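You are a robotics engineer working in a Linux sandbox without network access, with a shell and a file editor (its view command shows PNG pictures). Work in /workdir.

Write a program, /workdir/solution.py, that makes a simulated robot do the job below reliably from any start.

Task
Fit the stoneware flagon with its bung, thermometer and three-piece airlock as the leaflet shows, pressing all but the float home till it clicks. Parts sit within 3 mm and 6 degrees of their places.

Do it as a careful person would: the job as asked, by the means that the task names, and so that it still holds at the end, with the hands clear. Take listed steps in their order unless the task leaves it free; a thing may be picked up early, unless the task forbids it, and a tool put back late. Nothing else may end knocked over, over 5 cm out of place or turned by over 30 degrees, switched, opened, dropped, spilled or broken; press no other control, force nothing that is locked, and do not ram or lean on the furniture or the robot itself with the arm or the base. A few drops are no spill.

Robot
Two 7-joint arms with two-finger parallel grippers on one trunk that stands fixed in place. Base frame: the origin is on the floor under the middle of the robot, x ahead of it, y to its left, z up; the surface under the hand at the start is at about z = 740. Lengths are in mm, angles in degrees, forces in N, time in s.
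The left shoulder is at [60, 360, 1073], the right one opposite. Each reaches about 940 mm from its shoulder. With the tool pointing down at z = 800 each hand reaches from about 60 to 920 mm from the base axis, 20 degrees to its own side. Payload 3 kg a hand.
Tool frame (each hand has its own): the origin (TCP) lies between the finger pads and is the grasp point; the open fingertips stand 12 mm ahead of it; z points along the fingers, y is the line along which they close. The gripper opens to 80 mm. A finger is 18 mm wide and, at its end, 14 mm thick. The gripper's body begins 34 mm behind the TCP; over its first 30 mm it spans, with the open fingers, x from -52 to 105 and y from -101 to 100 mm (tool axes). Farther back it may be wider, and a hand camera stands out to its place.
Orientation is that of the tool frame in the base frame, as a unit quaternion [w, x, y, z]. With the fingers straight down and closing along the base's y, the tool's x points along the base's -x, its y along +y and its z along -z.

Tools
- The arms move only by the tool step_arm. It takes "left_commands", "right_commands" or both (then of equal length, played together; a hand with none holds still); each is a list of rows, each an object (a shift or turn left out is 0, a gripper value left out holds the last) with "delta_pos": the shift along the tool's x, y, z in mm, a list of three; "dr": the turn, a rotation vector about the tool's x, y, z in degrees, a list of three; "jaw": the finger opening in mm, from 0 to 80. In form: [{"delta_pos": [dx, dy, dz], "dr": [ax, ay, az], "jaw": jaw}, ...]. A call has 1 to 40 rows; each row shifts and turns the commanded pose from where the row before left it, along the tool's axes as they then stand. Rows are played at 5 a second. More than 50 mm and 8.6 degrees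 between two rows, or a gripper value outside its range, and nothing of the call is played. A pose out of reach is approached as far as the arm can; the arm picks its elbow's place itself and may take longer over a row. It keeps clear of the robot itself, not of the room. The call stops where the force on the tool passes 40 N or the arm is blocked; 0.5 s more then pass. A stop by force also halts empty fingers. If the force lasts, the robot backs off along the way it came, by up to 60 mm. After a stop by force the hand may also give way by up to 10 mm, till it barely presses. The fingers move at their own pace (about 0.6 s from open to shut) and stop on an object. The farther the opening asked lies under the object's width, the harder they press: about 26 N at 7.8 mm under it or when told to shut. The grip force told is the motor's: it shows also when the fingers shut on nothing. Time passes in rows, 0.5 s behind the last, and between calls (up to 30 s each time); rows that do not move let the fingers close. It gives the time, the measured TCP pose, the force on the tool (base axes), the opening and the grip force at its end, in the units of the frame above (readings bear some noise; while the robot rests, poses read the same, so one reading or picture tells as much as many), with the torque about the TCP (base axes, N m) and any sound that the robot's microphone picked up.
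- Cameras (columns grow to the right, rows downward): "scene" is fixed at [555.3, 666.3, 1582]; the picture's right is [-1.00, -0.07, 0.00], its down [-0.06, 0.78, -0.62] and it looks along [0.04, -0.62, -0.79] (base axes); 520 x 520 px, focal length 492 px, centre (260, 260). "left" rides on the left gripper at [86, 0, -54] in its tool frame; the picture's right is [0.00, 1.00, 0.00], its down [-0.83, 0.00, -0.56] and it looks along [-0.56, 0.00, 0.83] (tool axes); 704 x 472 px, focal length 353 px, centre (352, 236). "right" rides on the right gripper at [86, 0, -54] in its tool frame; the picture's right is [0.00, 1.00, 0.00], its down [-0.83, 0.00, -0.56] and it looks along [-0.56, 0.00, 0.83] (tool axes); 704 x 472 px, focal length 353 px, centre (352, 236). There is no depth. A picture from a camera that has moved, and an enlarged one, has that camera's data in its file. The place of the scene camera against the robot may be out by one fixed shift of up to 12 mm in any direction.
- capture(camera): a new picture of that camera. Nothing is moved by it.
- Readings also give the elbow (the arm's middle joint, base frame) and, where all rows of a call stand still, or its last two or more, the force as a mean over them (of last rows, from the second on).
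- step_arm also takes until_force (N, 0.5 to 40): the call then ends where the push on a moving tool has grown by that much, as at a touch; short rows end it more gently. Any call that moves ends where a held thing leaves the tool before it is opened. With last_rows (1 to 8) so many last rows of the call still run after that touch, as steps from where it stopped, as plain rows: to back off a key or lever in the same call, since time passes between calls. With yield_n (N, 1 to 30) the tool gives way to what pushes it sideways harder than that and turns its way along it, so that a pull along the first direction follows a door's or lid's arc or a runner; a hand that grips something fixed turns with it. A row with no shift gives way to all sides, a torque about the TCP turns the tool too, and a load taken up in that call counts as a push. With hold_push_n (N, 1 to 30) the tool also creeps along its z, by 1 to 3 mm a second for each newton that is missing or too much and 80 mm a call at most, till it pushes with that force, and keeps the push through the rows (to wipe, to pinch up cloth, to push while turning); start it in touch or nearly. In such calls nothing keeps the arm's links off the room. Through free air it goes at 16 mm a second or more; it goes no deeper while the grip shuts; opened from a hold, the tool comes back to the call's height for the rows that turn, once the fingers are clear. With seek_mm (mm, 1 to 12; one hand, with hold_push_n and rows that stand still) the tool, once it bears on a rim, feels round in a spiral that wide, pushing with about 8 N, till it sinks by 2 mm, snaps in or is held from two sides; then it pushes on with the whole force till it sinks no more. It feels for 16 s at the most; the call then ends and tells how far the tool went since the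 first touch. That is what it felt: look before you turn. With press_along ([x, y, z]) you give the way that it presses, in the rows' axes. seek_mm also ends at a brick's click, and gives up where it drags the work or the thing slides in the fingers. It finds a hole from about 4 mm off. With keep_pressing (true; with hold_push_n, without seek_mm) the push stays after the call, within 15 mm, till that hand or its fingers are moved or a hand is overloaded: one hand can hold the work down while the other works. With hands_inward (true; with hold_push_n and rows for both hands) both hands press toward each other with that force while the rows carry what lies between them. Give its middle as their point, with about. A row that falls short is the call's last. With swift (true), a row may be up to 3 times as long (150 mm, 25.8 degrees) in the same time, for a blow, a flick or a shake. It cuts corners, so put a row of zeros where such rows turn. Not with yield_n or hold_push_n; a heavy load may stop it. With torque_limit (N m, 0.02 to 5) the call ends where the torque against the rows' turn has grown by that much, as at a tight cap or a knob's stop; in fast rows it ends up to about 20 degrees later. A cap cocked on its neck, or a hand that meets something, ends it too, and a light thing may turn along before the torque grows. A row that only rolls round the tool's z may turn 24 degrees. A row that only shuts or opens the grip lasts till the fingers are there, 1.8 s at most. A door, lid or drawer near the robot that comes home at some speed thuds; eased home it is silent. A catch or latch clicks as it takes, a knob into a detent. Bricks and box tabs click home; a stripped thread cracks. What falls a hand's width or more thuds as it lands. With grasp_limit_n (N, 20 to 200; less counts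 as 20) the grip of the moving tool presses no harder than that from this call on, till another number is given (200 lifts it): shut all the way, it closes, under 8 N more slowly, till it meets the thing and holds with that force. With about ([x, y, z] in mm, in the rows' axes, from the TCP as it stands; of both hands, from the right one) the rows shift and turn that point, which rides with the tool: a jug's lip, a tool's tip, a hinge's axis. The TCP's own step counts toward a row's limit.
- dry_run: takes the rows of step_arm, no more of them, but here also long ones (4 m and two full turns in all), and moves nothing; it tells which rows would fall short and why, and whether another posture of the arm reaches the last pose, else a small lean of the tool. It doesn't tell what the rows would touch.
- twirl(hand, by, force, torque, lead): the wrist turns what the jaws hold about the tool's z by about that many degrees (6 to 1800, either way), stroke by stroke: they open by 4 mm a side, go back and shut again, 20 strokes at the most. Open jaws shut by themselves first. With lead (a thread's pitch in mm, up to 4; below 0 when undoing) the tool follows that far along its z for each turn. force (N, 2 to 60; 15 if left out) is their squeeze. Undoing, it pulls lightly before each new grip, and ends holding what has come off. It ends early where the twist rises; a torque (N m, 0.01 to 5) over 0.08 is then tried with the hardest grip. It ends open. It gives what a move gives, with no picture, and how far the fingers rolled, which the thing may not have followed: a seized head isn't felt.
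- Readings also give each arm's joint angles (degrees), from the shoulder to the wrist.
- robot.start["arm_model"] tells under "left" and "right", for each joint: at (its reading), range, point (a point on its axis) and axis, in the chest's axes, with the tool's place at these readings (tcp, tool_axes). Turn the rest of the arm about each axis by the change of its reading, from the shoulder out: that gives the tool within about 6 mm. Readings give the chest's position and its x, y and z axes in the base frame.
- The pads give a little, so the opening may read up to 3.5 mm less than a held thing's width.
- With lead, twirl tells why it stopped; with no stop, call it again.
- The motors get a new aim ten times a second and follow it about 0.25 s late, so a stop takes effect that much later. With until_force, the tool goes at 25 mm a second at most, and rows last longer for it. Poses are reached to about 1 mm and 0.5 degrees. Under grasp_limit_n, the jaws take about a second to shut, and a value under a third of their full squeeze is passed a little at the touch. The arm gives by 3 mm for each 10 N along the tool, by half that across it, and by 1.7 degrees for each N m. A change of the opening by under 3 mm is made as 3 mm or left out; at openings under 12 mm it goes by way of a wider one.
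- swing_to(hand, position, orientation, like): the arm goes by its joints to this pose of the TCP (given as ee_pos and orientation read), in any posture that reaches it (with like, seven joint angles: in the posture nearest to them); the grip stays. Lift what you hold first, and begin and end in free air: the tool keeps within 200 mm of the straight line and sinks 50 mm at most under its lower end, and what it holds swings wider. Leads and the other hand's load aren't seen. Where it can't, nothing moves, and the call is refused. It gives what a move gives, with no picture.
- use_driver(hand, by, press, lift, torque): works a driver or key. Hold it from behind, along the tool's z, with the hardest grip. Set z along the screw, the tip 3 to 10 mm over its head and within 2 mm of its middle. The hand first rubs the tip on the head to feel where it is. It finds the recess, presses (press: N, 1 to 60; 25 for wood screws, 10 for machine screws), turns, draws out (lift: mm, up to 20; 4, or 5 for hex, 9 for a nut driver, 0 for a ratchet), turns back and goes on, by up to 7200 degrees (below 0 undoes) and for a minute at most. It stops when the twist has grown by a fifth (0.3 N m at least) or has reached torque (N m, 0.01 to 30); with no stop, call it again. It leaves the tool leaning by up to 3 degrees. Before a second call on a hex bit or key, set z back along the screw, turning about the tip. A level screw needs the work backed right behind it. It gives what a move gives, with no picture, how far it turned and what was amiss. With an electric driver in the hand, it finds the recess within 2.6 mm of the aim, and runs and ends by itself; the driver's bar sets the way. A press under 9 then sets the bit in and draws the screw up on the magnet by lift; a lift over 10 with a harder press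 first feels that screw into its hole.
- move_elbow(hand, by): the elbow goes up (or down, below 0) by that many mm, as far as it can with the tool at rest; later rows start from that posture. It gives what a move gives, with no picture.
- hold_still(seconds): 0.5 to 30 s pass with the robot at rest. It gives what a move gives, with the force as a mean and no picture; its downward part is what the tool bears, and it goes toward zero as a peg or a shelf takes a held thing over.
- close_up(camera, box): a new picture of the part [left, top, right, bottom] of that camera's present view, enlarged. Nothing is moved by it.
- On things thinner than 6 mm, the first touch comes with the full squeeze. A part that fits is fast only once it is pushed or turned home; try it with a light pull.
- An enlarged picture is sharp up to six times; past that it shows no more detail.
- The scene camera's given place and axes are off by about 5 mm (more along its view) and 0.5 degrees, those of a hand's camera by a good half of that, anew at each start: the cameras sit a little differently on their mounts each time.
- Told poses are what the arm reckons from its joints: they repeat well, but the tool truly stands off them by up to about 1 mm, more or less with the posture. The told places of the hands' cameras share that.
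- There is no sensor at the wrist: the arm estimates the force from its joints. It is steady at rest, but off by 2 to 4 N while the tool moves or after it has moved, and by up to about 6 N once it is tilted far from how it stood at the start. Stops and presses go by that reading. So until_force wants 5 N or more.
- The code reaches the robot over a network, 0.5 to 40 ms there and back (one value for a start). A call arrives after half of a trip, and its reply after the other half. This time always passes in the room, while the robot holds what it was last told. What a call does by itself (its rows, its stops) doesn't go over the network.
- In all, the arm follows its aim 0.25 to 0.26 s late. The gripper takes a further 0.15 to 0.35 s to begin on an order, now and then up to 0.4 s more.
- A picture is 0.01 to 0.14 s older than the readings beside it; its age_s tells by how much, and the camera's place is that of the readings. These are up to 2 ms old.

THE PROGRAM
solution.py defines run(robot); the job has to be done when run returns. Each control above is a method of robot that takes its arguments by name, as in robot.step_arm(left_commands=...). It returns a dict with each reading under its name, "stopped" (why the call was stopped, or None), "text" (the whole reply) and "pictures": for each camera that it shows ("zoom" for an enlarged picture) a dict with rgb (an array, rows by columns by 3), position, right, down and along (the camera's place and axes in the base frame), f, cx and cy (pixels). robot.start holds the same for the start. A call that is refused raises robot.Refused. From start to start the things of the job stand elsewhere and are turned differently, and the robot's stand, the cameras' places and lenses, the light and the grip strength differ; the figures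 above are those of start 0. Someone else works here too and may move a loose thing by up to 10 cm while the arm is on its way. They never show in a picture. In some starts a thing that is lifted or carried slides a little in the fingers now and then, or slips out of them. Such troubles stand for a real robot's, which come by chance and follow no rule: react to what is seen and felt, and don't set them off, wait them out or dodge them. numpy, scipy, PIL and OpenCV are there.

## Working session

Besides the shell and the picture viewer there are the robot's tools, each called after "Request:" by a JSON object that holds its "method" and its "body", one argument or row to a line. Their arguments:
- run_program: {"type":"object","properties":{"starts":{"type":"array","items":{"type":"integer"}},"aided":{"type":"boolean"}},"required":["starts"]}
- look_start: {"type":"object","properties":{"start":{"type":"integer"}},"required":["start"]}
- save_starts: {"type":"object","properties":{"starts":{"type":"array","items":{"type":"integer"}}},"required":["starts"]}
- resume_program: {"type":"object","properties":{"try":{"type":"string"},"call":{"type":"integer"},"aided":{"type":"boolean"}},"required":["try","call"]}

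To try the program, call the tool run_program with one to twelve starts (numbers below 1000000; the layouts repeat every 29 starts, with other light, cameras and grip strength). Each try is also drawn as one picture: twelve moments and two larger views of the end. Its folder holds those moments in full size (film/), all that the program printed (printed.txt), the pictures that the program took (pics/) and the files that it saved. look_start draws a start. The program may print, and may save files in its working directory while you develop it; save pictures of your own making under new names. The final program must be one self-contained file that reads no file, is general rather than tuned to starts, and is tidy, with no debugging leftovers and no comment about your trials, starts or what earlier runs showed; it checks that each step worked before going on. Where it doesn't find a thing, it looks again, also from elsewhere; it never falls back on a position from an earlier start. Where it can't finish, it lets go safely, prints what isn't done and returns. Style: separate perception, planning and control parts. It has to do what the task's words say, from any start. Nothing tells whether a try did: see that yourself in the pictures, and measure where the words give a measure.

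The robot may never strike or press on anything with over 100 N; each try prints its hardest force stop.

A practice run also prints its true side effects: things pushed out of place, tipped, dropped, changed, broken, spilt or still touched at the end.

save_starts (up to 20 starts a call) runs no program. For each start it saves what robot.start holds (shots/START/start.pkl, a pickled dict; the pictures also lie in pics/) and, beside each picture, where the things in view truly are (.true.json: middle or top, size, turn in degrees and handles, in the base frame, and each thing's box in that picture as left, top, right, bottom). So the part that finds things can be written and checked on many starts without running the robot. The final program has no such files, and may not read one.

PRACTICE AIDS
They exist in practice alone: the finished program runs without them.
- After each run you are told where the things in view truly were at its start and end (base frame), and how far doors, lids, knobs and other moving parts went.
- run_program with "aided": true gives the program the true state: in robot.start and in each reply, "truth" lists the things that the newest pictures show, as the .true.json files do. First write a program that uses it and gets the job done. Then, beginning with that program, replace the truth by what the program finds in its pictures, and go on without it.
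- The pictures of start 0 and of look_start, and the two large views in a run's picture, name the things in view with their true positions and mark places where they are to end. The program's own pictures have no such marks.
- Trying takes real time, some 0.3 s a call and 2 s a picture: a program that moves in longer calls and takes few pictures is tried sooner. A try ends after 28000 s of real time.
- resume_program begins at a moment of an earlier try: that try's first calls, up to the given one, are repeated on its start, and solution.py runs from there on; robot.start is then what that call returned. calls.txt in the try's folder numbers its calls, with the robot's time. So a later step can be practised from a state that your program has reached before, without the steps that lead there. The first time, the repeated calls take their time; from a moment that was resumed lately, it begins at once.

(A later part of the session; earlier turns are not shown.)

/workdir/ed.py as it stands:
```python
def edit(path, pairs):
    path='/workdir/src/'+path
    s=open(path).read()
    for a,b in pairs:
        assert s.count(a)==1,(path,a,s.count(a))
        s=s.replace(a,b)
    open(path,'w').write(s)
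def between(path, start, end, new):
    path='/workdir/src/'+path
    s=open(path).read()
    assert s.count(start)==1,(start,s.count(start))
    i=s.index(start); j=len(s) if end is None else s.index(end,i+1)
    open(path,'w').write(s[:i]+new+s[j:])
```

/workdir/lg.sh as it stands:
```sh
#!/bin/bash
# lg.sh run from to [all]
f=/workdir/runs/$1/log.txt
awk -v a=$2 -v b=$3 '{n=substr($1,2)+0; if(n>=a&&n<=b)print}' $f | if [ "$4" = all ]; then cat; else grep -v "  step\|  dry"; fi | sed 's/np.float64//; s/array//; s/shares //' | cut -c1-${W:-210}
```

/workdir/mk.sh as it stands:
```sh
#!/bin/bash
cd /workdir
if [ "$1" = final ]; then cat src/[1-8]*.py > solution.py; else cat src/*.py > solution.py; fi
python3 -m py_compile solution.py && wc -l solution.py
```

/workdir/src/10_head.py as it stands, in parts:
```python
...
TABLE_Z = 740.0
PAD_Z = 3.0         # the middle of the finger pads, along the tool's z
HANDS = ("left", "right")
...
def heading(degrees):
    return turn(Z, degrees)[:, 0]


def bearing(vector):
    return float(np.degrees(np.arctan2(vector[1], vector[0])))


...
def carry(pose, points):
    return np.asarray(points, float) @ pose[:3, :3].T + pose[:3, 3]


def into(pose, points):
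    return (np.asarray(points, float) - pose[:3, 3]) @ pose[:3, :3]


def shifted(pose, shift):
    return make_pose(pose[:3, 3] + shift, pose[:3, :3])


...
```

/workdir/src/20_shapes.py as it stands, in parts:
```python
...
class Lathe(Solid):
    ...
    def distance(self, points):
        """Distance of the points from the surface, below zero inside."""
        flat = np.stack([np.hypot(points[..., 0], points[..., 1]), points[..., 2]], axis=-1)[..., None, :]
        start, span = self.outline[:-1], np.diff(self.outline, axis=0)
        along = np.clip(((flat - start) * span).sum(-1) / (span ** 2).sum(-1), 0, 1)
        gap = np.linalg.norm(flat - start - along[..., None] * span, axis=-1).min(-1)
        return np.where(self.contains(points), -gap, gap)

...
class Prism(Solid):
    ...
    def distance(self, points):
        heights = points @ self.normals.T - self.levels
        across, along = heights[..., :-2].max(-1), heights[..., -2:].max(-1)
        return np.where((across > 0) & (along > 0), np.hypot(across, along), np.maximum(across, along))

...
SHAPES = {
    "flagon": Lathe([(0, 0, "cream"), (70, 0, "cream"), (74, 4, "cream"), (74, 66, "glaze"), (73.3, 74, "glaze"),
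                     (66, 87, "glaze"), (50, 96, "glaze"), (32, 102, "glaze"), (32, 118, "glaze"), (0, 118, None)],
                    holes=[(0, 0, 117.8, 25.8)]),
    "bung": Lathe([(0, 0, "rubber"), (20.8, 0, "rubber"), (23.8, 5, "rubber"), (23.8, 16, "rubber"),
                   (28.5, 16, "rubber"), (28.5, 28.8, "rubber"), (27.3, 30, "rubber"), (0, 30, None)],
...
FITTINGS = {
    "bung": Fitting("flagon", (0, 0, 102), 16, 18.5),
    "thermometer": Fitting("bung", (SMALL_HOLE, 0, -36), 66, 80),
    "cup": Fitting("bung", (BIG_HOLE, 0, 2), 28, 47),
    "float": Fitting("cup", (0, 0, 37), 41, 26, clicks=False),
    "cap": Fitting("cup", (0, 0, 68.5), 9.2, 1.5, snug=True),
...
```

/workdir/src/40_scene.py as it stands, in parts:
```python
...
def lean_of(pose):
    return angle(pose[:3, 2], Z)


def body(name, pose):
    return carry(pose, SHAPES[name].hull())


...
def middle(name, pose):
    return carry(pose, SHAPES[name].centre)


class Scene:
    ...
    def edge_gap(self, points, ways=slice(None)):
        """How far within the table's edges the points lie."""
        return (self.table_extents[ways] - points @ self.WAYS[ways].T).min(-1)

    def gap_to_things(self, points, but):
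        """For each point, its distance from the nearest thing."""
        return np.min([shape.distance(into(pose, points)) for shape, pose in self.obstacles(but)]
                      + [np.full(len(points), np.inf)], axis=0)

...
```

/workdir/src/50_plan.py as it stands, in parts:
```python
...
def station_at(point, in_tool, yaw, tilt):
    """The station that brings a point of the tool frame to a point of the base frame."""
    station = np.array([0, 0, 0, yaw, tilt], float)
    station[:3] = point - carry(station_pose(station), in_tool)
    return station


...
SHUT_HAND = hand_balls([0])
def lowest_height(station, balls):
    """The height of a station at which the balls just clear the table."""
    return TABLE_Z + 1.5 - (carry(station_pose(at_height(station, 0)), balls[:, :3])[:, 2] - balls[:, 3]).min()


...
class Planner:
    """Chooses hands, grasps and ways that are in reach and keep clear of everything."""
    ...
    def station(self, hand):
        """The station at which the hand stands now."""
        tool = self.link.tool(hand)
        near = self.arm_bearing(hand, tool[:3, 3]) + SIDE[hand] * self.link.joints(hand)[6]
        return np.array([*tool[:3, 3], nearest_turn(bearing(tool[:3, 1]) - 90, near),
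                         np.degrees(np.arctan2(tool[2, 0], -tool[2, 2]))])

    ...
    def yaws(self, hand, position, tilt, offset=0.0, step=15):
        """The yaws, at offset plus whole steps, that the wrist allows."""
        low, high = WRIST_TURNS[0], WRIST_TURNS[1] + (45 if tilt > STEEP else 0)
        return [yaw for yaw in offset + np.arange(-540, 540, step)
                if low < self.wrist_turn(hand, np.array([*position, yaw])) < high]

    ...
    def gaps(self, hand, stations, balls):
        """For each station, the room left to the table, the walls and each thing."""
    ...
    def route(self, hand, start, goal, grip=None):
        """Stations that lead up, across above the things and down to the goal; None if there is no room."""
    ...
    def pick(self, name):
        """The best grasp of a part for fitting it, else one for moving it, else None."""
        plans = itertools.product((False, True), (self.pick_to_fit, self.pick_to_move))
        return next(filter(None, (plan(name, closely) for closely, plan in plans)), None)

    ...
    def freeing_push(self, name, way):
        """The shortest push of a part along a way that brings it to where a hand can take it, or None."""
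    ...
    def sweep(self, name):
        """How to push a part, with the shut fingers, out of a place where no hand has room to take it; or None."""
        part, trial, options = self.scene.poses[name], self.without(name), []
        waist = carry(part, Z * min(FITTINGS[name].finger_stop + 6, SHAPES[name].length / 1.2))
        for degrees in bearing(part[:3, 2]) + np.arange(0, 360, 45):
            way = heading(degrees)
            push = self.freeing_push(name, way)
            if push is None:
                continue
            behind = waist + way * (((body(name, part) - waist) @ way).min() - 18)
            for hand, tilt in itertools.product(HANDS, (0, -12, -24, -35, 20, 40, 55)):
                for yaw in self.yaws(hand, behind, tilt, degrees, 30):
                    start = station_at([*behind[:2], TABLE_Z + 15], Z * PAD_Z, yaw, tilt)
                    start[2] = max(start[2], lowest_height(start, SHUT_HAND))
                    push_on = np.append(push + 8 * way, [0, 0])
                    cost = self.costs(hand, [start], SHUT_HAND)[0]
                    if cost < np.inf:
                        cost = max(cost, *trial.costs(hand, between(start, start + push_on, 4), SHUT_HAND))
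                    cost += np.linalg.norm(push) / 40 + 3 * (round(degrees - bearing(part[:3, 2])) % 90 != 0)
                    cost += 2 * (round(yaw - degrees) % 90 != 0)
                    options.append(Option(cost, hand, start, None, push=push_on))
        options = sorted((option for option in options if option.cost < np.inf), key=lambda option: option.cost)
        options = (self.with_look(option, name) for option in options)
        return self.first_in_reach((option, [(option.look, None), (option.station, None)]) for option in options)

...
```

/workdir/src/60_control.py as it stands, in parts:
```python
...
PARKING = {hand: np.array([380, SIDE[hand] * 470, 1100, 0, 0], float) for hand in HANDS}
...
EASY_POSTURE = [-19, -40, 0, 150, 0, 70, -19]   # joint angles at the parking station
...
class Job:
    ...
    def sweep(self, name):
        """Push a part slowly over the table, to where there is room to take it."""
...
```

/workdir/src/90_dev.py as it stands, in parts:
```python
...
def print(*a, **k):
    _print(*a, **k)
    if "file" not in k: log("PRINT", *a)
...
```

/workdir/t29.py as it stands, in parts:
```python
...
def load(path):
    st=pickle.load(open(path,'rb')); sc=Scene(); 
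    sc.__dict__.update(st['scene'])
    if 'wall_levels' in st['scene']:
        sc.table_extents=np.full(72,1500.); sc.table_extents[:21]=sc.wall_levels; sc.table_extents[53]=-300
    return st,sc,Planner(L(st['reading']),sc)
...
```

```bash
cd /workdir && cat src/30_vision.py src/90_dev.py
```

```text
# ======================================================================================
# Perception
# ======================================================================================

TABLE_RGB = np.array([62, 92, 82], np.float32)
COLOUR_SLACK = np.array([0.3, 0.07, 0.07], np.float32)
HELD_SHARE = 0.4    # the least share of its edges by which a held part is made out

# A fitted pose, the share of its edge points that were found where they belong, and how many it has in view.
Fit = namedtuple("Fit", "pose share count")


def support(fit):
    return fit.count * (fit.share - 0.3)


def colour_features(rgb):
    logs = np.log(rgb + 6)
    return np.stack([logs[..., 1], logs[..., 0] - logs[..., 1], logs[..., 2] - logs[..., 1]], axis=-1)


def likeness(features, ranges):
    """1 within a colour's ranges, falling to 0 outside them."""
    beyond = np.maximum(ranges[..., 0] - features, features - ranges[..., 1])
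    return np.exp(-((np.maximum(beyond, 0) / COLOUR_SLACK) ** 2).sum(-1))


def contrast(first, second):
    """How clearly two colours differ, from 0 to 1; a change of light counts less than one of hue."""
    gap = np.linalg.norm((first - second) * np.array([0.55, 1, 1], np.float32), axis=-1)
    return np.clip((gap - 0.03) / 0.15, 0, 1)


def table_gains(rgb):
    """Channel gains that bring the table, the commonest colour in view, to its reference."""
    pixels = cv2.resize(rgb, None, fx=0.125, fy=0.125, interpolation=cv2.INTER_AREA).reshape(-1, 3).astype(np.float32)
    green = pixels[pixels[:, 1] > 1.12 * pixels[:, 0]]
    return TABLE_RGB / np.median(green if len(green) > 50 else pixels, axis=0)


class View:
    """A picture, the pose of its camera, and what of the robot stands in its way."""

    def __init__(self, picture, pose, gains, screens=(), hand=None):
        self.rgb = picture["rgb"].astype(np.float32) * gains
        self.pose, self.eye, self.screens, self.hand = pose, pose[:3, 3], list(screens), hand
        self.focal = picture["f"]
        self.centre = np.array([picture["cx"], picture["cy"]]) - 0.5
        self.size = np.array(self.rgb.shape[1::-1])
        self._blurred = {}

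    def project(self, points):
        local = into(self.pose, points)
        return self.centre + self.focal * local[..., :2] / np.maximum(local[..., 2:], 1.0)

    def unsquash(self, tool, opening, width):
        """From now on, take shapes as squashed from this width to the opening of the fingers."""
        squash = min(1.0, (opening + 1) / width)
        to_camera = inverse(self.pose) @ tool @ np.diag([1, squash, 1, 1]) @ inverse(tool)
        self.pose = make_pose(inverse(to_camera)[:3, 3], to_camera[:3, :3].T)
        self.eye, self.screens = self.pose[:3, 3], finger_solids(tool, opening / squash)

    def pixels_per_mm(self, point):
        return self.focal / max(into(self.pose, point)[2], 1.0)

    def in_frame(self, pixels, border=2):
        return ((pixels > border) & (pixels < self.size - 1 - border)).all(-1)

    def on_level(self, pixels, height):
        """Where the rays through these pixels meet a level plane; NaN where they do not."""
        flat = (np.asarray(pixels, float) - self.centre) / self.focal
        rays = np.concatenate([flat, np.ones_like(flat[..., :1])], axis=-1) @ self.pose[:3, :3].T
        return self.eye + rays * (height - self.eye[2]) / np.where(rays[..., 2:] < -0.05, rays[..., 2:], np.nan)

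    def blurred(self, sigma):
        sigma = 0.7 * 1.5 ** round(np.log(max(sigma, 0.7) / 0.7) / np.log(1.5))
        if sigma not in self._blurred:
            self._blurred[sigma] = cv2.GaussianBlur(self.rgb, (0, 0), sigma)
        return self._blurred[sigma]

    def colours_at(self, pixels, sigma):
        flat = pixels.reshape(-1, 2).astype(np.float32)
        padded = np.zeros((-(-len(flat) // 1024) * 1024, 2), np.float32)
        padded[:len(flat)] = flat
        found = cv2.remap(self.blurred(sigma), padded.reshape(-1, 1024, 2), None, cv2.INTER_LINEAR,
                          borderMode=cv2.BORDER_REPLICATE)
        return found.reshape(-1, 3)[:len(flat)].reshape(*pixels.shape[:-1], 3)

    def colour_map(self, colour):
        return likeness(colour_features(self.blurred(1.0)), COLOUR_RANGES[COLOUR_NAMES.index(colour)])


def hidden(eye, points, solids, margin=0.5):
    """Which of the points lie behind one of the solids, given as (shape, pose), from the eye."""
    blocked = np.zeros(len(points), bool)
    length = np.linalg.norm(eye - points, axis=1, keepdims=True)
    ways = (eye - points) / length
    for shape, pose in solids:
        size = shape.size + margin
        middle = carry(pose, shape.centre) - points
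        nearest = (middle * ways).sum(1, keepdims=True)
        near = ~blocked & ((middle ** 2).sum(1) - nearest[:, 0] ** 2 < size ** 2)
        if near.any():
            steps = np.clip(nearest[near] + size * np.linspace(-1, 1, 41), 1.5 + 2 * abs(margin), length[near])
            probes = points[near, None] + steps[..., None] * ways[near, None]
            blocked[near] = shape.blocks_view(into(pose, probes), margin).any(1)
    return blocked


def outline(view, shape, pose, spacing):
    """The edges that a single solid does not hide itself, in the base frame."""
    eye = into(pose, view.eye)
    edges = shape.edges(eye, spacing)
    return placed(picked(edges, ~hidden(eye, edges.points, [(shape, np.eye(4))], margin=-0.25)), pose)


def seen_edges(view, shape, pose, spacing, others=(), with_openings=True):
    """The shape's edges that the view should show, in the base frame."""
    members, runs = shape.members(pose), []
    for member, where in members:
        openings = member.openings(into(where, view.eye), spacing) if with_openings else []
        edges = joined([outline(view, member, where, spacing)] + [placed(rim, where) for _, rim in openings])
        screens = list(others) + [solid for solid in members if solid[0] is not member]
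        runs.append(picked(edges, ~hidden(view.eye, edges.points, screens)))
    return joined(runs)


def share_in_view(view, shape, pose, others):
    """How much of a solid's outline lies in the picture and clear of the other solids."""
    points = carry(pose, shape.edges(into(pose, view.eye), shape.size / 8).points)
    shown = view.in_frame(view.project(points)) & ~hidden(view.eye, points, others + view.screens)
    return float(shown.mean()) if len(points) > 5 else 0.0


def picture_normals(view, edges):
    """The edges' pixels, and unit vectors across them that point outward."""
    pixels = view.project(edges.points)
    along = view.project(edges.points + 0.01 * edges.tangents) - pixels
    normals = unit(np.stack([along[:, 1], -along[:, 0]], axis=1))
    outward = view.project(edges.points + 0.01 * edges.outward) - pixels
    return pixels, normals * np.where((normals * outward).sum(1, keepdims=True) < 0, -1, 1)


def edge_evidence(inner, outer, colours):
    """How much two colours look like the inside and the outside of an edge."""
    ranges = COLOUR_RANGES[colours]
    own = likeness(inner, ranges)
    return own * contrast(inner, outer) * (1 - 0.5 * likeness(outer, ranges))


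def shifted_evidence(view, edges, shifts, grain):
    """For each shift and each edge point: the evidence for it, and whether it lies in the picture."""
    across = max(1.5, grain * view.pixels_per_mm(edges.points.mean(axis=0)))
    normals = picture_normals(view, edges)[1]
    pixels = view.project(edges.points + shifts[:, None])
    inner, outer = (colour_features(view.colours_at(pixels + side * across * normals, across / 2))
                    for side in (-1, 1))
    shown = view.in_frame(pixels)
    return edge_evidence(inner, outer, edges.colours) * shown, shown


def match_scores(view, shape, pose, shifts, grain, others=(), with_openings=False):
    """How well the picture bears out the shape at the pose, moved by each of the shifts (0 to 1)."""
    edges = seen_edges(view, shape, pose, max(grain, shape.size / 8), with_openings=with_openings)
    edges = picked(edges, ~np.isin(edges.colours, [COLOUR_NAMES.index("ink"), COLOUR_NAMES.index("steel")]))
    if len(edges.points) < 6:
        return np.zeros(len(shifts))
    evidence, shown = shifted_evidence(view, edges, shifts, grain)
    free = ~hidden(view.eye, edges.points, others)
    return (evidence * free).sum(1) / np.maximum((shown & free).sum(1), 0.7 * len(edges.points))


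def locate_edges(view, edges, reach):
    """Search the picture across each edge, up to reach pixels: offsets found and their evidence."""
    pixels, normals = picture_normals(view, edges)
    step = max(0.6, reach / 10)
    offsets = step * np.arange(-14, 15)
    sideways = normals[:, None, ::-1] * [1, -1] * 1.5 * step
    line = pixels[:, None] + offsets[:, None] * normals[:, None]
    rgb = np.mean([view.colours_at(line + k * sideways, step) for k in (-1, 0, 1)], axis=0)
    features = colour_features(rgb)
    slope = np.linalg.norm(rgb[:, 2:] - rgb[:, :-2], axis=-1)
    before, here, after = slope[:, 2:-4], slope[:, 3:-3], slope[:, 4:-2]
    evidence = edge_evidence(features[:, :-8], features[:, 8:], edges.colours[:, None])
    evidence = evidence * ((here >= before) & (here > after)) * view.in_frame(line[:, 4:-4], 3 * step)
    merit = evidence * np.sqrt(here / (here.max(1, keepdims=True) + 1e-6)) * np.exp(-(offsets[4:-4] / reach) ** 2)
    best = (np.arange(len(pixels)), merit.argmax(1))
    curvature = np.minimum(before[best] - 2 * here[best] + after[best], -1e-6)
    found = offsets[4:-4][best[1]] + step * np.clip(0.5 * (before[best] - after[best]) / curvature, -0.5, 0.5)
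    return pixels, normals, found, evidence[best]


def nudged(pose, pivot, change):
    """The pose shifted by change[:3] and turned about the pivot by the rotation vector change[3:]."""
    rotation = turn(change[3:], 1.0)
    return make_pose(pivot + rotation @ (pose[:3, 3] - pivot) + change[:3], rotation @ pose[:3, :3])


def fit_pose(views, edges_of, guess, pivot, doubt, reaches, axes=np.eye(3)):
    """Move a pose till its edges lie on those in the pictures.

    edges_of(view, pose) gives the edges; doubt is how far the guess may be out along and about
    the axes; reaches are the search widths in mm, coarse to fine.
    """
    basis = np.kron(np.eye(2), axes)
    firmness = basis @ np.diag(1 / np.square(doubt)) @ basis.T
    pose, change, share = guess, np.zeros(6), 0.0
    for reach in reaches:
        slopes, gaps, weights, limits = [], [], [], []
        for view in views:
            edges = edges_of(view, pose)
            edges = picked(edges, view.in_frame(view.project(edges.points), 4))
            if len(edges.points) == 0:
                continue
            scale = view.pixels_per_mm(edges.points.mean(axis=0))
            pixels, normals, found, evidence = locate_edges(view, edges, max(3.0, reach * scale))
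            moves = [np.broadcast_to(way, edges.points.shape) for way in np.eye(3)]
            moves += [np.radians(np.cross(way, edges.points - pivot - change[:3])) for way in np.eye(3)]
            slopes.append(np.stack([((view.project(edges.points + 0.01 * move) - pixels) * normals).sum(1)
                                    for move in moves], axis=1) / (0.01 * scale))
            gaps.append(found / scale)
            weights.append(evidence)
            limits.append(np.full(len(found), max(0.3, 1.2 / scale)))
        if sum(map(len, gaps)) < 12:
            return Fit(pose, 0.0, 0)
        slopes, gaps, weights, limits = map(np.concatenate, (slopes, gaps, weights, limits))
        step = np.zeros(6)
        for width in np.geomspace(reach, max(reach / 5, 0.1), 5):
            trust = weights / (1 + ((gaps - slopes @ step) / width) ** 2) ** 2 / max(reach / 3, 0.3) ** 2
            step = np.linalg.solve(slopes.T @ (slopes * trust[:, None]) + firmness,
                                   slopes.T @ (trust * gaps) - firmness @ change)
        change += step
        pose = nudged(guess, pivot, change)
        share = float(np.mean((weights > 0.15) & (np.abs(gaps - slopes @ step) < limits)))
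    return Fit(pose, share, len(gaps))


def best_spin(view, shape, pose, spacing):
    """The pose turned about its z so that the holes and the parts that stand off the axis match best."""
    spins = np.linspace(0, shape.spin_period, 1 + round(shape.spin_period / 2.5))[:-1]
    poses = [pose @ make_pose(rotation=turn(Z, spin)) for spin in spins]
    marks, scores = [], np.zeros(len(poses))
    for member, where in shape.members(pose):
        marks.append((where[:3, 3], outline(view, member, where, spacing)))
        marks += [(carry(where, centre), placed(rim, where))
                  for centre, rim in member.openings(into(where, view.eye), spacing)]
    for centre, edges in marks:
        if np.hypot(*into(pose, centre)[:2]) > 1 and len(edges.points):
            shifts = np.array([carry(spun, into(pose, centre)) for spun in poses]) - centre
            scores += shifted_evidence(view, edges, shifts, 0.8)[0].sum(1)
    as_before = np.minimum(spins, shape.spin_period - spins) < 8
    return poses[int(np.argmax(scores * (1 + 0.3 * as_before)))]


def fit_shape(view, shape, guess, doubt, others=(), reach=4.0, axes=np.eye(3)):
    """Fit a shape to one picture: coarsely first, then turned to its best spin and with all its detail."""
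    others = list(others) + view.screens
    spacing = max(shape.size / 30, 2.5 / view.pixels_per_mm(carry(guess, shape.centre)))

    def fit(pose, reaches, with_openings):
        return fit_pose([view], lambda v, p: seen_edges(v, shape, p, spacing, others, with_openings), pose,
                        carry(pose, shape.centre), doubt, reaches, axes)

    pose = fit(guess, np.geomspace(reach, 1.0, 4), not shape.spin_period).pose
    if shape.spin_period:
        pose = best_spin(view, shape, pose, spacing)
    return fit(pose, (1.5, 0.8, 0.5, 0.5), True)




# ---- development harness (not part of the final program)
import pickle, time, traceback
_LOG = open("log.txt", "w")
_NAMES = {'stoneware flagon': 'flagon', 'airlock float': 'float', 'two-hole bung': 'bung', 'thermometer': 'thermometer',
          'airlock cup': 'cup', 'airlock cap': 'cap', 'oak block': 'block', 'leaflet': 'leaflet'}
_TRUTH, _STATE = {}, {"n": 0, "clock": 0, "pic": 0}
np.set_printoptions(precision=1, suppress=True, linewidth=200)
def log(*a): print(f"[{_STATE['n']} t{_STATE['clock']:.0f}]", *a, file=_LOG, flush=True)
_print = print
def print(*a, **k):
    _print(*a, **k)
    if "file" not in k: log("PRINT", *a)
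_call = Link.call
def _logged_call(self, control, **arguments):
    _STATE["n"] += 1
    try: reply = _call(self, control, **arguments)
    except Setback as e:
        log("REFUSED", control, e); raise
    _STATE["clock"] = self.reading["clock"]
    if control in ("capture", "close_up"):
        _TRUTH.clear()
        for t in reply.get("truth") or []: _TRUTH[_NAMES.get(t["name"])] = t
    if control == "dry_run": log("  dry", len(next(iter(arguments.values()))), reply["text"][:230].replace("\n", " "))
    if control in ("move_elbow", "swing_to"): log("  " + control, arguments["hand"][0], np.round(reply[arguments["hand"] + "_joint angles"]).astype(int))
    if control == "step_arm":
        hand = "left" if "left_commands" in arguments else "right"
        extra = [l[:250] for l in reply["text"].splitlines() if not l.startswith(("left", "right", "chest", "clock", "stops so far"))]
        log("  step", hand[0], len(arguments[hand + "_commands"]), np.array(reply[hand + "_ee_pos"]), "F", self.force(hand), "w", self.opening(hand),
            "J", np.round(reply[hand + "_joint angles"]).astype(int), "el", np.round(reply[hand + "_elbow"]).astype(int), extra or "")
    return reply
Link.call = _logged_call
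def _error(name, pose):
    t = _TRUTH.get(name)
    if not t: return ""
    tilt = angle(pose[:3, 2], Z)
    return f"ERR {middle(name, pose) - t['centre']} tilt {tilt:.1f}/{t['tilt']}"
def _picture(view, name, pose, tag, others, shape):
    im = np.clip(view.rgb[:, :, ::-1], 0, 255).astype("u1").copy()
    e = seen_edges(view, shape, pose, 4 / view.pixels_per_mm(middle(name, pose)), list(others) + view.screens)
    for u, v in view.project(e.points):
        if abs(u) < 5000 and abs(v) < 5000: cv2.circle(im, (int(u * 16), int(v * 16)), 10, (0, 255, 255), -1, cv2.LINE_AA, 4)
    cv2.putText(im, f"{_STATE['n']} {tag}", (4, 18), 0, 0.6, (255, 255, 0), 2)
    cv2.imwrite(f"o{_STATE['n']:04d}_{name}.jpg", im)
_FITS = []
_fit_shape = fit_shape
def fit_shape(view, shape, guess, doubt, others=(), *a, **k):
    out = _fit_shape(view, shape, guess, doubt, others, *a, **k)
    _FITS.append((out[1], view, ([n for n in SHAPES if SHAPES[n] is shape] + ['flagon'])[0], out[0], others, guess, shape, out))
    return out
def _wrap_eyes(method):
    plain = getattr(Eyes, method)
    def wrapped(self, *a, **k):
        _FITS.clear(); t0 = time.time()
        out = plain(self, *a, **k)
        if time.time() - t0 > 5: log("SLOW", method, a[1:], round(time.time() - t0))
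        if _FITS:
            share, view, name, pose, others, guess, shape, fit = max(_FITS, key=(lambda f: f[0]) if method == 'search' else (lambda f: support(f[7])))
            extra = ""
            if method == "measure_hold":
                hold = self.scene.grips[a[0]][1]; pose = self.link.tool(a[0]) @ hold
                extra = f"pad {into(hold, Z * PAD_Z)} tip {hold[:3, 3]} tilt {upright_tilt(hold):.1f} roll {np.degrees(hold[1, 2]):.1f}"
            if method == "find_at_seat": extra = f"off seat {middle(name, pose) - middle(name, self.scene.seat(name))}"
            if isinstance(shape, Stack): extra = f"holes {bearing(pose[:3, 0]):.1f} true {_TRUTH.get('bung', {}).get('yaw')} " + _error("bung", pose @ make_pose(Z * 102))
            log(method, name, out is not None and out is not False, "shares", [round(f[0], 2) for f in _FITS], "n", fit.count, middle(name, pose), _error(name, pose), extra)
            _picture(view, name, pose, f"{method} {share:.2f}", others, shape)
            if method != "search":
                rgb = (view.rgb / self.gains[view.hand]).round().astype("u1")
                pickle.dump(dict(method=method, name=name, png=cv2.imencode(".png", rgb)[1], f=view.focal, centre=view.centre, pose=view.pose, gains=self.gains[view.hand],
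                                 tool=self.link.tool(view.hand), opening=self.link.opening(view.hand), poses=dict(self.scene.poses), grips=dict(self.scene.grips),
                                 fitted=list(self.scene.fitted), guess=_FITS[0][5], fit=pose, truth=dict(_TRUTH)), open(f"v{_STATE['n']:04d}.pkl", "wb"))
        elif method != "search": log(method, a[:1], out)
        return out
    setattr(Eyes, method, wrapped)
for _m in ("confirm", "search", "measure_hold", "find_at_seat", "calibrate"): _wrap_eyes(_m)
def _wrap_planner(method):
    plain = getattr(Planner, method)
    def wrapped(self, *a):
        t0 = time.time(); out = plain(self, *a)
        log("PLAN", method, a, out if not isinstance(out, Option) else (round(out.cost, 1), out.hand, out.station, "theta", out.push if out.hold is None else round(upright_tilt(out.hold)), "short", out.short), f"{time.time() - t0:.1f}s")
        return out
    setattr(Planner, method, wrapped)
for _m in ("pick_to_fit", "pick_to_move", "place_held", "set_down_held", "tamp", "sweep", "hole_line_for_cup"): _wrap_planner(_m)
_sunk = Job.sunk
def _logged_sunk(self, hand):
    out = _sunk(self, hand)
    if _STATE.get("sunk") != _STATE["n"]: log("SUNK", round(out, 1))
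    _STATE["sunk"] = _STATE["n"]
    return out
Job.sunk = _logged_sunk
_forget = Scene.forget
def _logged_forget(self, name):
    log("forget", name); _forget(self, name)
Scene.forget = _logged_forget
_is_gone = Scene.is_gone
def _logged_gone(self, view, name):
    out = _is_gone(self, view, name)
    if out:
        log("GONE", name, _error(name, self.poses[name])); _picture(view, name, self.poses[name], "gone", [], SHAPES[name])
    return out
Scene.is_gone = _logged_gone
import os
_attempt = Job.attempt
def _saved_attempt(self, name):
    state = dict(scene=self.scene.__dict__, eyes={k: v for k, v in self.eyes.__dict__.items() if k not in ("link", "scene")},
                 reading={k: v for k, v in self.link.reading.items() if k != "pictures"}, clicks=self.link.clicks, n=_STATE["n"], calibrated=self.calibrated)
    pickle.dump(state, open(f"state{_STATE['n']:04d}_{name}.pkl", "wb"))
    log("ATTEMPT", name)
    return _attempt(self, name)
Job.attempt = _saved_attempt
_run = run
def run(robot):
    if not os.path.exists("/workdir/resume.pkl"):
        return _run(robot)
    state = pickle.load(open("/workdir/resume.pkl", "rb"))
    job = Job.__new__(Job)
    job.link, job.scene, job.eyes = Link(robot), Scene(), Eyes.__new__(Eyes)
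    job.link.reading = {**state["reading"], **robot.start}; job.link.clicks = state["clicks"]
    job.scene.__dict__.update(state["scene"]); job.eyes.__dict__.update(state["eyes"], link=job.link, scene=job.scene)
    job.planner = Planner(job.link, job.scene); job.arms = Arms(job.link, job.scene, job.planner); job.calibrated = state["calibrated"]; job.viewed = Counter(); job.grip_uses = 0
    if "wall_levels" in state["scene"]:
        job.scene.table_extents[:] = 1500; job.scene.table_extents[:21] = job.scene.wall_levels; job.scene.table_extents[53] = -300
        job.scene.handled = {n for n in PARTS if n not in job.scene.poses}
    _STATE["n"] = state["n"]
    if os.path.exists("/workdir/script.py"):
        return exec(open("/workdir/script.py").read(), {**globals(), "job": job})
    print(list(itertools.takewhile(job.fit, [name for name in PARTS if name not in job.scene.fitted])))
    job.finish()
```

```bash
cd /workdir && cat t29.py | head -40; cat t43.py | head -40; ls runs | tail -14; ls runs/036_start48 | grep state
```

```text
from dev import *
class L:
    def __init__(s,r): s.reading=r
    tool=Link.tool; opening=Link.opening; joints=Link.joints; shoulder=Link.shoulder
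def load(path):
    st=pickle.load(open(path,'rb')); sc=Scene(); 
    sc.__dict__.update(st['scene'])
    if 'wall_levels' in st['scene']:
        sc.table_extents=np.full(72,1500.); sc.table_extents[:21]=sc.wall_levels; sc.table_extents[53]=-300
    return st,sc,Planner(L(st['reading']),sc)
if __name__=='__main__':
    st,sc,pl=load('runs/024_start10/state0033_bung.pkl')
    sc.poses['float']=make_pose([804,-133,740])
    for tag,p in (('start',pl),('late',load('runs/024_start10/state0188_float.pkl')[2])):
        p.scene.poses['float']=make_pose([804,-133,740])
        ps=sorted((k for h in HANDS for k in p.picks(h,'float')),key=lambda k:k.cost)
        print(tag,len(ps),[(round(k.cost,1),k.hand,k.station[3:].tolist()) for k in ps[:5]])
    for run in sorted(glob.glob('runs/02[34]_*')):
        st,sc,p=load(sorted(glob.glob(run+'/state*'))[0]); t=time.time()
        if run.endswith('10'): sc.poses['float']=make_pose([804,-133,740])
        sc.turn_holes(p.hole_line_for_cup())
        print(run,p.soon_hemmed_in(),round(time.time()-t,1))
from dev import *
for f in ['031_start17/v0128','031_start14/v0127','031_start15/v0127','024_start12/v0172','024_start15/v0122','031_start17/v0106']:
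    d,v=load_view('runs/'+f+'.pkl'); name='thermometer'; others=[(SHAPES[k],p) for k,p in d['poses'].items() if k!=name]
    fit=fit_shape(v,SHAPES[name],d['guess'],(0.5,1,1,1,1,1),others,1.5); P=fit.pose
    b=bearing(into(P,v.eye)); out=[]
    for z in (68,108):
        for a in (-65,0,65):
            p=carry(P,6*heading(b+a)+z*Z); out.append(colour_features(v.colours_at(v.project(p[None]),1.0))[0])
    print(f,*out)
    zs=np.arange(69,75,0.1); c=v.colours_at(v.project(carry(P,6.35*heading(b)+zs[:,None]*Z)),0.7)[:,0]
    z2=np.arange(102,108,0.1); c2=v.colours_at(v.project(carry(P,6.35*heading(b)+z2[:,None]*Z)),0.7)[:,0]
    print('   boundary',zs[np.argmax(np.diff(c))]+.05, z2[np.argmin(np.diff(c2))]+.05,'elev',round(90-angle(v.eye-carry(P,72*Z),P[:3,2])))
035_start35
035_start39
036_start42
036_start43
036_start44
036_start47
036_start48
036_start58
036_start59
036_start60
036_start61
036_start62
036_start63
036_start64
state0032_bung.pkl
state0081_thermometer.pkl
state0132_cup.pkl
state0146_cup.pkl
state0154_cup.pkl
state0159_cup.pkl
state0164_cup.pkl
state0169_cup.pkl
state0180_cup.pkl
state0185_cup.pkl
state0190_cup.pkl
state0202_cup.pkl
state0226_cup.pkl
state0291_float.pkl
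state0333_cap.pkl
```

```bash
cd /workdir && cat > t44.py <<'EOF'
from t29 import *
st,sc,pl=load('runs/036_start48/state0154_cup.pkl')
for k,p in sc.poses.items(): print(k, middle(k,p).round(0), round(lean_of(p)), round(bearing(p[:3,2])), round(bearing(p[:3,0])))
print('lost',{k:middle(k,p).round(0) for k,p in sc.lost.items()})
name='cup'
if name not in sc.poses: sc.poses[name]=sc.lost.pop(name)
part=sc.poses[name]; pts=body(name,part)
print('gap now', sc.gap_to_things(pts,[name]).min(), 'edge', sc.edge_gap(pts).min(), 'axis', bearing(part[:3,2]))
waist = carry(part, Z * min(FITTINGS[name].finger_stop + 6, SHAPES[name].length / 1.2))
for d in bearing(part[:3,2])+np.arange(0,360,22.5):
    way=heading(d); push=pl.freeing_push(name,way)
    behind = waist + way * (((body(name, part) - waist) @ way).min() - 18)
    best=-99
    for hand, tilt in itertools.product(HANDS, (0, -12, -24, -35, 20, 40, 55)):
        for yaw in pl.yaws(hand, behind, tilt, d, 30):
            start = station_at([*behind[:2], TABLE_Z + 15], Z * PAD_Z, yaw, tilt)
            start[2] = max(start[2], lowest_height(start, SHUT_HAND))
            best=max(best,pl.gaps(hand,[start],SHUT_HAND)[0,1:].min())
    print(round(d), None if push is None else np.linalg.norm(push), [round(sc.gap_to_things(pts+l*way,[name]).min()) for l in (30,50,70,90,110)], 'start room', round(best,1))
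EOF
timeout 300 python3 t44.py; ./lg.sh 036_start48 146 226 | grep -v "^\[.*step" | cut -c1-200 | head -50
```

```text
leaflet [958. 162. 828.] 0 -48 -97
flagon [708. -22. 799.] 0 0 -12
cap [506.  83. 746.] 0 -62 -164
float [586. 191. 759.] 0 -128 -180
block [ 696. -210.  758.] 0 59 114
bung [708. -22. 857.] 0 0 -12
thermometer [725. -26. 862.] 0 0 -12
lost {'cup': array([ 633., -236.,  755.])}
gap now 5.711943632146806 edge 258.2497408063976 axis -40.060606563628276
-40 None [-7, -6, -4, -2, 0] start room 9.0
-18 None [-14, -14, -15, -17, -18] start room 15.2
5 None [-14, -15, -17, -18, -13] start room 20.0
27 None [-14, -15, -17, -18, -7] start room 11.6
50 None [-14, -15, -17, -16, -14] start room 9.0
72 None [-14, -14, -14, -14, -14] start room 12.2
95 None [-4, -11, -14, -9, -1] start room 10.2
117 100.0 [8, 9, 10, 11, 22] start room 6.9
140 59.99999999999999 [19, 28, 36, 45, 54] start room -0.3
162 39.99999999999999 [28, 43, 58, 73, 88] start room -13.9
185 40.0 [34, 53, 72, 91, 110] start room -15.0
207 40.0 [36, 56, 76, 96, 116] start room -14.0
230 40.0 [33, 51, 69, 87, 105] start room -9.4
252 39.99999999999999 [26, 39, 54, 71, 90] start room -8.1
275 60.00000000000001 [15, 24, 39, 52, 66] start room -0.8
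297 100.0 [4, 11, 15, 23, 34] start room 14.2
[146 t167] confirm cup False [0.01, 0.01] n 247 [ 569.  -184.8  755. ] ERR [-64.   53.2  -1. ] tilt 89.7/90 
[146 t167] forget cup
[146 t167] PRINT cup: the cup is no longer under the fingers
[146 t167] ATTEMPT cup
[152 t175] search cup True [0.86, 0.45, 0.07, 0.05] n 254 [ 633.5 -236.   754.6] ERR [ 0.5  2.  -1.4] tilt 90.7/90 
[154 t181] PLAN pick_to_fit ('cup', False) None 0.0s
[154 t181] PLAN pick_to_move ('cup', False) None 0.0s
[154 t181] PLAN pick_to_fit ('cup', True) None 0.1s
[154 t181] PLAN pick_to_move ('cup', True) None 0.1s
[154 t181] PLAN sweep ('cup',) None 0.7s
[154 t181] forget cup
[154 t181] PRINT cup: the cup is out of reach
[154 t181] ATTEMPT cup
[158 t185] SLOW search ('cup',) 5
[158 t185] search cup True [0.93, 0.56] n 252 [ 635.1 -238.2  756.4] ERR [ 2.1 -0.2  0.4] tilt 90.4/90 
[159 t190] PLAN pick_to_fit ('cup', False) None 0.0s
[159 t190] PLAN pick_to_move ('cup', False) None 0.0s
[159 t190] PLAN pick_to_fit ('cup', True) None 0.1s
[159 t190] PLAN pick_to_move ('cup', True) None 0.1s
[159 t190] PLAN sweep ('cup',) None 0.8s
[159 t190] forget cup
[159 t190] PRINT cup: the cup is out of reach
[159 t190] ATTEMPT cup
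[163 t194] search cup True [0.85, 0.49] n 210 [ 632.6 -237.6  755.4] ERR [-0.4  0.4 -0.6] tilt 89.9/90 
[164 t200] PLAN pick_to_fit ('cup', False) None 0.0s
[164 t200] PLAN pick_to_move ('cup', False) None 0.0s
[164 t200] PLAN pick_to_fit ('cup', True) None 0.1s
[164 t200] PLAN pick_to_move ('cup', True) None 0.1s
[164 t200] PLAN sweep ('cup',) None 0.7s
[164 t200] forget cup
[164 t200] PRINT cup: the cup is out of reach
[164 t200] ATTEMPT cup
[168 t204] search cup True [0.78, 0.68, 0.08, 0.07] n 316 [ 633.3 -236.   756.5] ERR [0.3 2.  0.5] tilt 89.5/90 
[169 t210] PLAN pick_to_fit ('cup', False) None 0.0s
[169 t210] PLAN pick_to_move ('cup', False) None 0.0s
[169 t210] PLAN pick_to_fit ('cup', True) None 0.1s
[169 t210] PLAN pick_to_move ('cup', True) None 0.1s
[169 t210] PLAN sweep ('cup',) None 0.7s
[169 t210] forget cup
[169 t210] PRINT cup: the cup is out of reach
[169 t210] ATTEMPT cup
[174 t214] search cup False [0.86, 0.39, 0.15, 0.13] n 99 [ 632.  -234.5  756. ] ERR [-1.   3.5 -0. ] tilt 90.0/90 
[179 t221] search cup True [0.96, 0.59, 0.07, 0.08] n 217 [ 634.7 -238.1  756.5] ERR [ 1.7 -0.1  0.5] tilt 89.8/90 
[180 t225] PLAN pick_to_fit ('cup', False) None 0.0s
[180 t225] PLAN pick_to_move ('cup', False) None 0.0s
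[180 t225] PLAN pick_to_fit ('cup', True) None 0.1s
[180 t225] PLAN pick_to_move ('cup', True) None 0.1s
[180 t225] PLAN sweep ('cup',) None 0.7s
[180 t225] forget cup
[180 t225] PRINT cup: the cup is out of reach
```

```bash
cd /workdir && cat > t45.py <<'EOF'
from t29 import *
import sys
rng=np.random.default_rng(int(sys.argv[1])); t0=time.time()
Planner.in_reach=lambda self,hand,stops: all(self.route(hand,a,b[0],b[1]) is not None for a,b in zip([self.station(hand)]+[s[0] for s in stops],stops))
files=[f for f in sorted(glob.glob('runs/03[146]_*/state*'))]
firsts={}
for f in files: firsts.setdefault((f.split('/')[1],f.split('_')[-1]),f)
files=list(firsts.values()); n=Counter(); bad=[]
while time.time()-t0<float(sys.argv[2]):
    f=files[rng.integers(len(files))]; name=f.split('_')[-1][:-4]
    if name=='thermometer': continue
    st,sc,pl=load(f)
    if name not in sc.poses: continue
    for h in HANDS:
        st['reading'][f'{h}_ee_pos']=PARKING[h][:3]; st['reading'][f'{h}_orientation']=[0,0,1,0]; st['reading'][f'{h}_joint angles']=EASY_POSTURE
    p=shifted(sc.poses[name],heading(rng.uniform(0,360))*rng.uniform(50,100)); sc.poses[name]=p
    g=sc.gap_to_things(body(name,p),[name]).min()
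    if g<4 or sc.edge_gap(body(name,p)).min()<10: continue
    n['all']+=1
    if g>70: continue
    if pl.pick(name): continue
    n['nopick']+=1
    if pl.sweep(name): continue
    n['nosweep']+=1; bad.append((f,name,p)); print(f,middle(name,p).round(),round(g))
print(n); pickle.dump(bad,open(f'/tmp/bad{sys.argv[1]}.pkl','wb'))
EOF
(OMP_NUM_THREADS=1 timeout 500 python3 t45.py 1 400 > /tmp/a1.txt &) ; OMP_NUM_THREADS=1 timeout 500 python3 t45.py 2 400 | tail -20; sleep 8; tail -20 /tmp/a1.txt
```

```text
runs/031_start10/state0197_float.pkl [832. -73. 759.] 66
runs/036_start62/state0295_cap.pkl [871.  30. 746.] 50
runs/031_start10/state0197_float.pkl [ 897. -141.  759.] 57
Counter({'all': 1889, 'nopick': 35, 'nosweep': 3})
runs/031_start12/state0183_float.pkl [871. 496. 751.] 21
runs/031_start10/state0197_float.pkl [ 877. -114.  759.] 62
runs/036_start62/state0295_cap.pkl [870.  33. 746.] 47
runs/031_start10/state0197_float.pkl [ 846. -100.  759.] 66
runs/031_start12/state0183_float.pkl [886. 481. 751.] 6
runs/031_start12/state0183_float.pkl [889. 488. 751.] 13
runs/034_start34/state0164_cup.pkl [ 881. -132.  754.] 68
Counter({'all': 1852, 'nopick': 31, 'nosweep': 7})
```

```bash
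cd /workdir && rm -rf src_bak4 && cp -r src src_bak4 && python3 - <<'EOF'
from ed import *
edit('src/50_plan.py',[("np.arange(0, 360, 45):\n            way = heading","np.arange(0, 360, 15):\n            way = heading")])
EOF
./mk.sh; head -20 dev.py; cat > t46.py <<'EOF'
from t29 import *
Planner.in_reach=lambda self,hand,stops: all(self.route(hand,a,b[0],b[1]) is not None for a,b in zip([self.station(hand)]+[s[0] for s in stops],stops))
bad=pickle.load(open('/tmp/bad1.pkl','rb'))+pickle.load(open('/tmp/bad2.pkl','rb'))
st,sc,pl=load('runs/036_start48/state0154_cup.pkl'); bad.append(('runs/036_start48/state0154_cup.pkl','cup',sc.lost['cup']))
for f,name,p in bad:
    st,sc,pl=load(f); sc.poses[name]=p; sc.lost.pop(name,None)
    for h in HANDS:
        st['reading'][f'{h}_ee_pos']=PARKING[h][:3]; st['reading'][f'{h}_orientation']=[0,0,1,0]; st['reading'][f'{h}_joint angles']=EASY_POSTURE
    t=time.time(); o=pl.sweep(name)
    print(f,name,middle(name,p).round(),round(lean_of(p)),{k:round(SHAPES[k].distance(into(q,body(name,p))).min()) for k,q in sc.poses.items() if k in('leaflet','flagon','block')}, o and (o.hand,o.station.round(),o.push.round()), round(time.time()-t,1))
EOF
timeout 500 python3 t46.py
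```

```text
2117 solution.py
import glob,pickle,json,time
def build(upto=99):
    return ''.join(open(f).read() for f in sorted(glob.glob('/workdir/src/*.py')) if int(f.split('/')[-1][:2])<=upto)
exec(compile(build(89),'built','exec'))
from mont import mont
np.set_printoptions(precision=2,suppress=True,linewidth=160)
def told(pic): return make_pose(pic['position'],np.stack([pic['right'],pic['down'],pic['along']],1))
def draw(view,items,spacing=0.7,others=()):
    im=np.clip(view.rgb[:,:,::-1],0,255).astype('u1').copy()
    for shape,pose in items:
        e=seen_edges(view,shape,pose,max(spacing,3/view.pixels_per_mm(carry(pose,shape.centre))),list(others)+view.screens)
        for u,v in view.project(e.points):
            if abs(u)<5000 and abs(v)<5000: cv2.circle(im,(int(u*16),int(v*16)),10,(0,255,255),-1,cv2.LINE_AA,4)
    return im
NAMES={'stoneware flagon':'flagon','airlock float':'float','two-hole bung':'bung','thermometer':'thermometer','airlock cup':'cup','airlock cap':'cap','oak block':'block','leaflet':'leaflet'}
def true_pose(t):
    n=NAMES[t['name']]; sh=SHAPES[n]; c=np.array(t['centre'],float)
    R=turn(Z,t['yaw'])
    if t['tilt']>45: R=R@turn(X,-90)
    return make_pose(c-R@Z*t['size'][2]/2,R)
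runs/031_start12/state0183_float.pkl float [871. 496. 751.] 91 {'leaflet': 21, 'flagon': 368, 'block': 642} None 0.5
runs/031_start10/state0197_float.pkl float [ 877. -114.  759.] 0 {'leaflet': 129, 'flagon': 98, 'block': 62} None 6.4
runs/036_start62/state0295_cap.pkl cap [870.  33. 746.] 0 {'leaflet': 47, 'flagon': 311, 'block': 291} None 4.0
runs/031_start10/state0197_float.pkl float [ 846. -100.  759.] 0 {'leaflet': 127, 'flagon': 71, 'block': 66} None 6.2
runs/031_start12/state0183_float.pkl float [886. 481. 751.] 91 {'leaflet': 6, 'flagon': 361, 'block': 632} None 0.6
runs/031_start12/state0183_float.pkl float [889. 488. 751.] 91 {'leaflet': 13, 'flagon': 368, 'block': 640} None 0.6
runs/034_start34/state0164_cup.pkl cup [ 881. -132.  754.] 90 {'leaflet': 68, 'flagon': 164, 'block': 246} None 1.0
runs/031_start10/state0197_float.pkl float [832. -73. 759.] 0 {'leaflet': 113, 'flagon': 66, 'block': 94} None 5.6
runs/036_start62/state0295_cap.pkl cap [871.  30. 746.] 0 {'leaflet': 50, 'flagon': 312, 'block': 289} None 3.7
runs/031_start10/state0197_float.pkl float [ 897. -141.  759.] 0 {'leaflet': 150, 'flagon': 117, 'block': 57} None 6.4
runs/036_start48/state0154_cup.pkl cup [ 633. -236.  755.] 91 {'leaflet': 255, 'flagon': 134, 'block': 6} None 0.7Traceback (most recent call last):
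  File "<stdin>", line 2, in <module>
  File "/workdir/ed.py", line 3, in edit
    s=open(path).read()
      ~~~~^^^^^^
FileNotFoundError: [Errno 2] No such file or directory: '/workdir/src/src/50_plan.py'
```

```bash
cd /workdir && python3 - <<'EOF'
from ed import *
edit('50_plan.py',[("np.arange(0, 360, 45):\n            way = heading","np.arange(0, 360, 15):\n            way = heading")])
EOF
./mk.sh; timeout 500 python3 t46.py
```

```text
2117 solution.py
runs/031_start12/state0183_float.pkl float [871. 496. 751.] 91 {'leaflet': 21, 'flagon': 368, 'block': 642} None 1.7
runs/031_start10/state0197_float.pkl float [ 877. -114.  759.] 0 {'leaflet': 129, 'flagon': 98, 'block': 62} None 18.9
runs/036_start62/state0295_cap.pkl cap [870.  33. 746.] 0 {'leaflet': 47, 'flagon': 311, 'block': 291} None 10.2
runs/031_start10/state0197_float.pkl float [ 846. -100.  759.] 0 {'leaflet': 127, 'flagon': 71, 'block': 66} None 16.1
runs/031_start12/state0183_float.pkl float [886. 481. 751.] 91 {'leaflet': 6, 'flagon': 361, 'block': 632} None 1.5
runs/031_start12/state0183_float.pkl float [889. 488. 751.] 91 {'leaflet': 13, 'flagon': 368, 'block': 640} None 1.4
runs/034_start34/state0164_cup.pkl cup [ 881. -132.  754.] 90 {'leaflet': 68, 'flagon': 164, 'block': 246} ('right', array([887., -81., 759.,  39., -35.]), array([-25., -63.,   0.,   0.,   0.])) 2.9
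runs/031_start10/state0197_float.pkl float [832. -73. 759.] 0 {'leaflet': 113, 'flagon': 66, 'block': 94} None 15.5
runs/036_start62/state0295_cap.pkl cap [871.  30. 746.] 0 {'leaflet': 50, 'flagon': 312, 'block': 289} None 10.6
runs/031_start10/state0197_float.pkl float [ 897. -141.  759.] 0 {'leaflet': 150, 'flagon': 117, 'block': 57} None 19.8
runs/036_start48/state0154_cup.pkl cup [ 633. -236.  755.] 91 {'leaflet': 255, 'flagon': 134, 'block': 6} ('right', array([ 622., -183.,  758.,   20.,    0.]), array([  37., -102.,    0.,    0.,    0.])) 2.2
```

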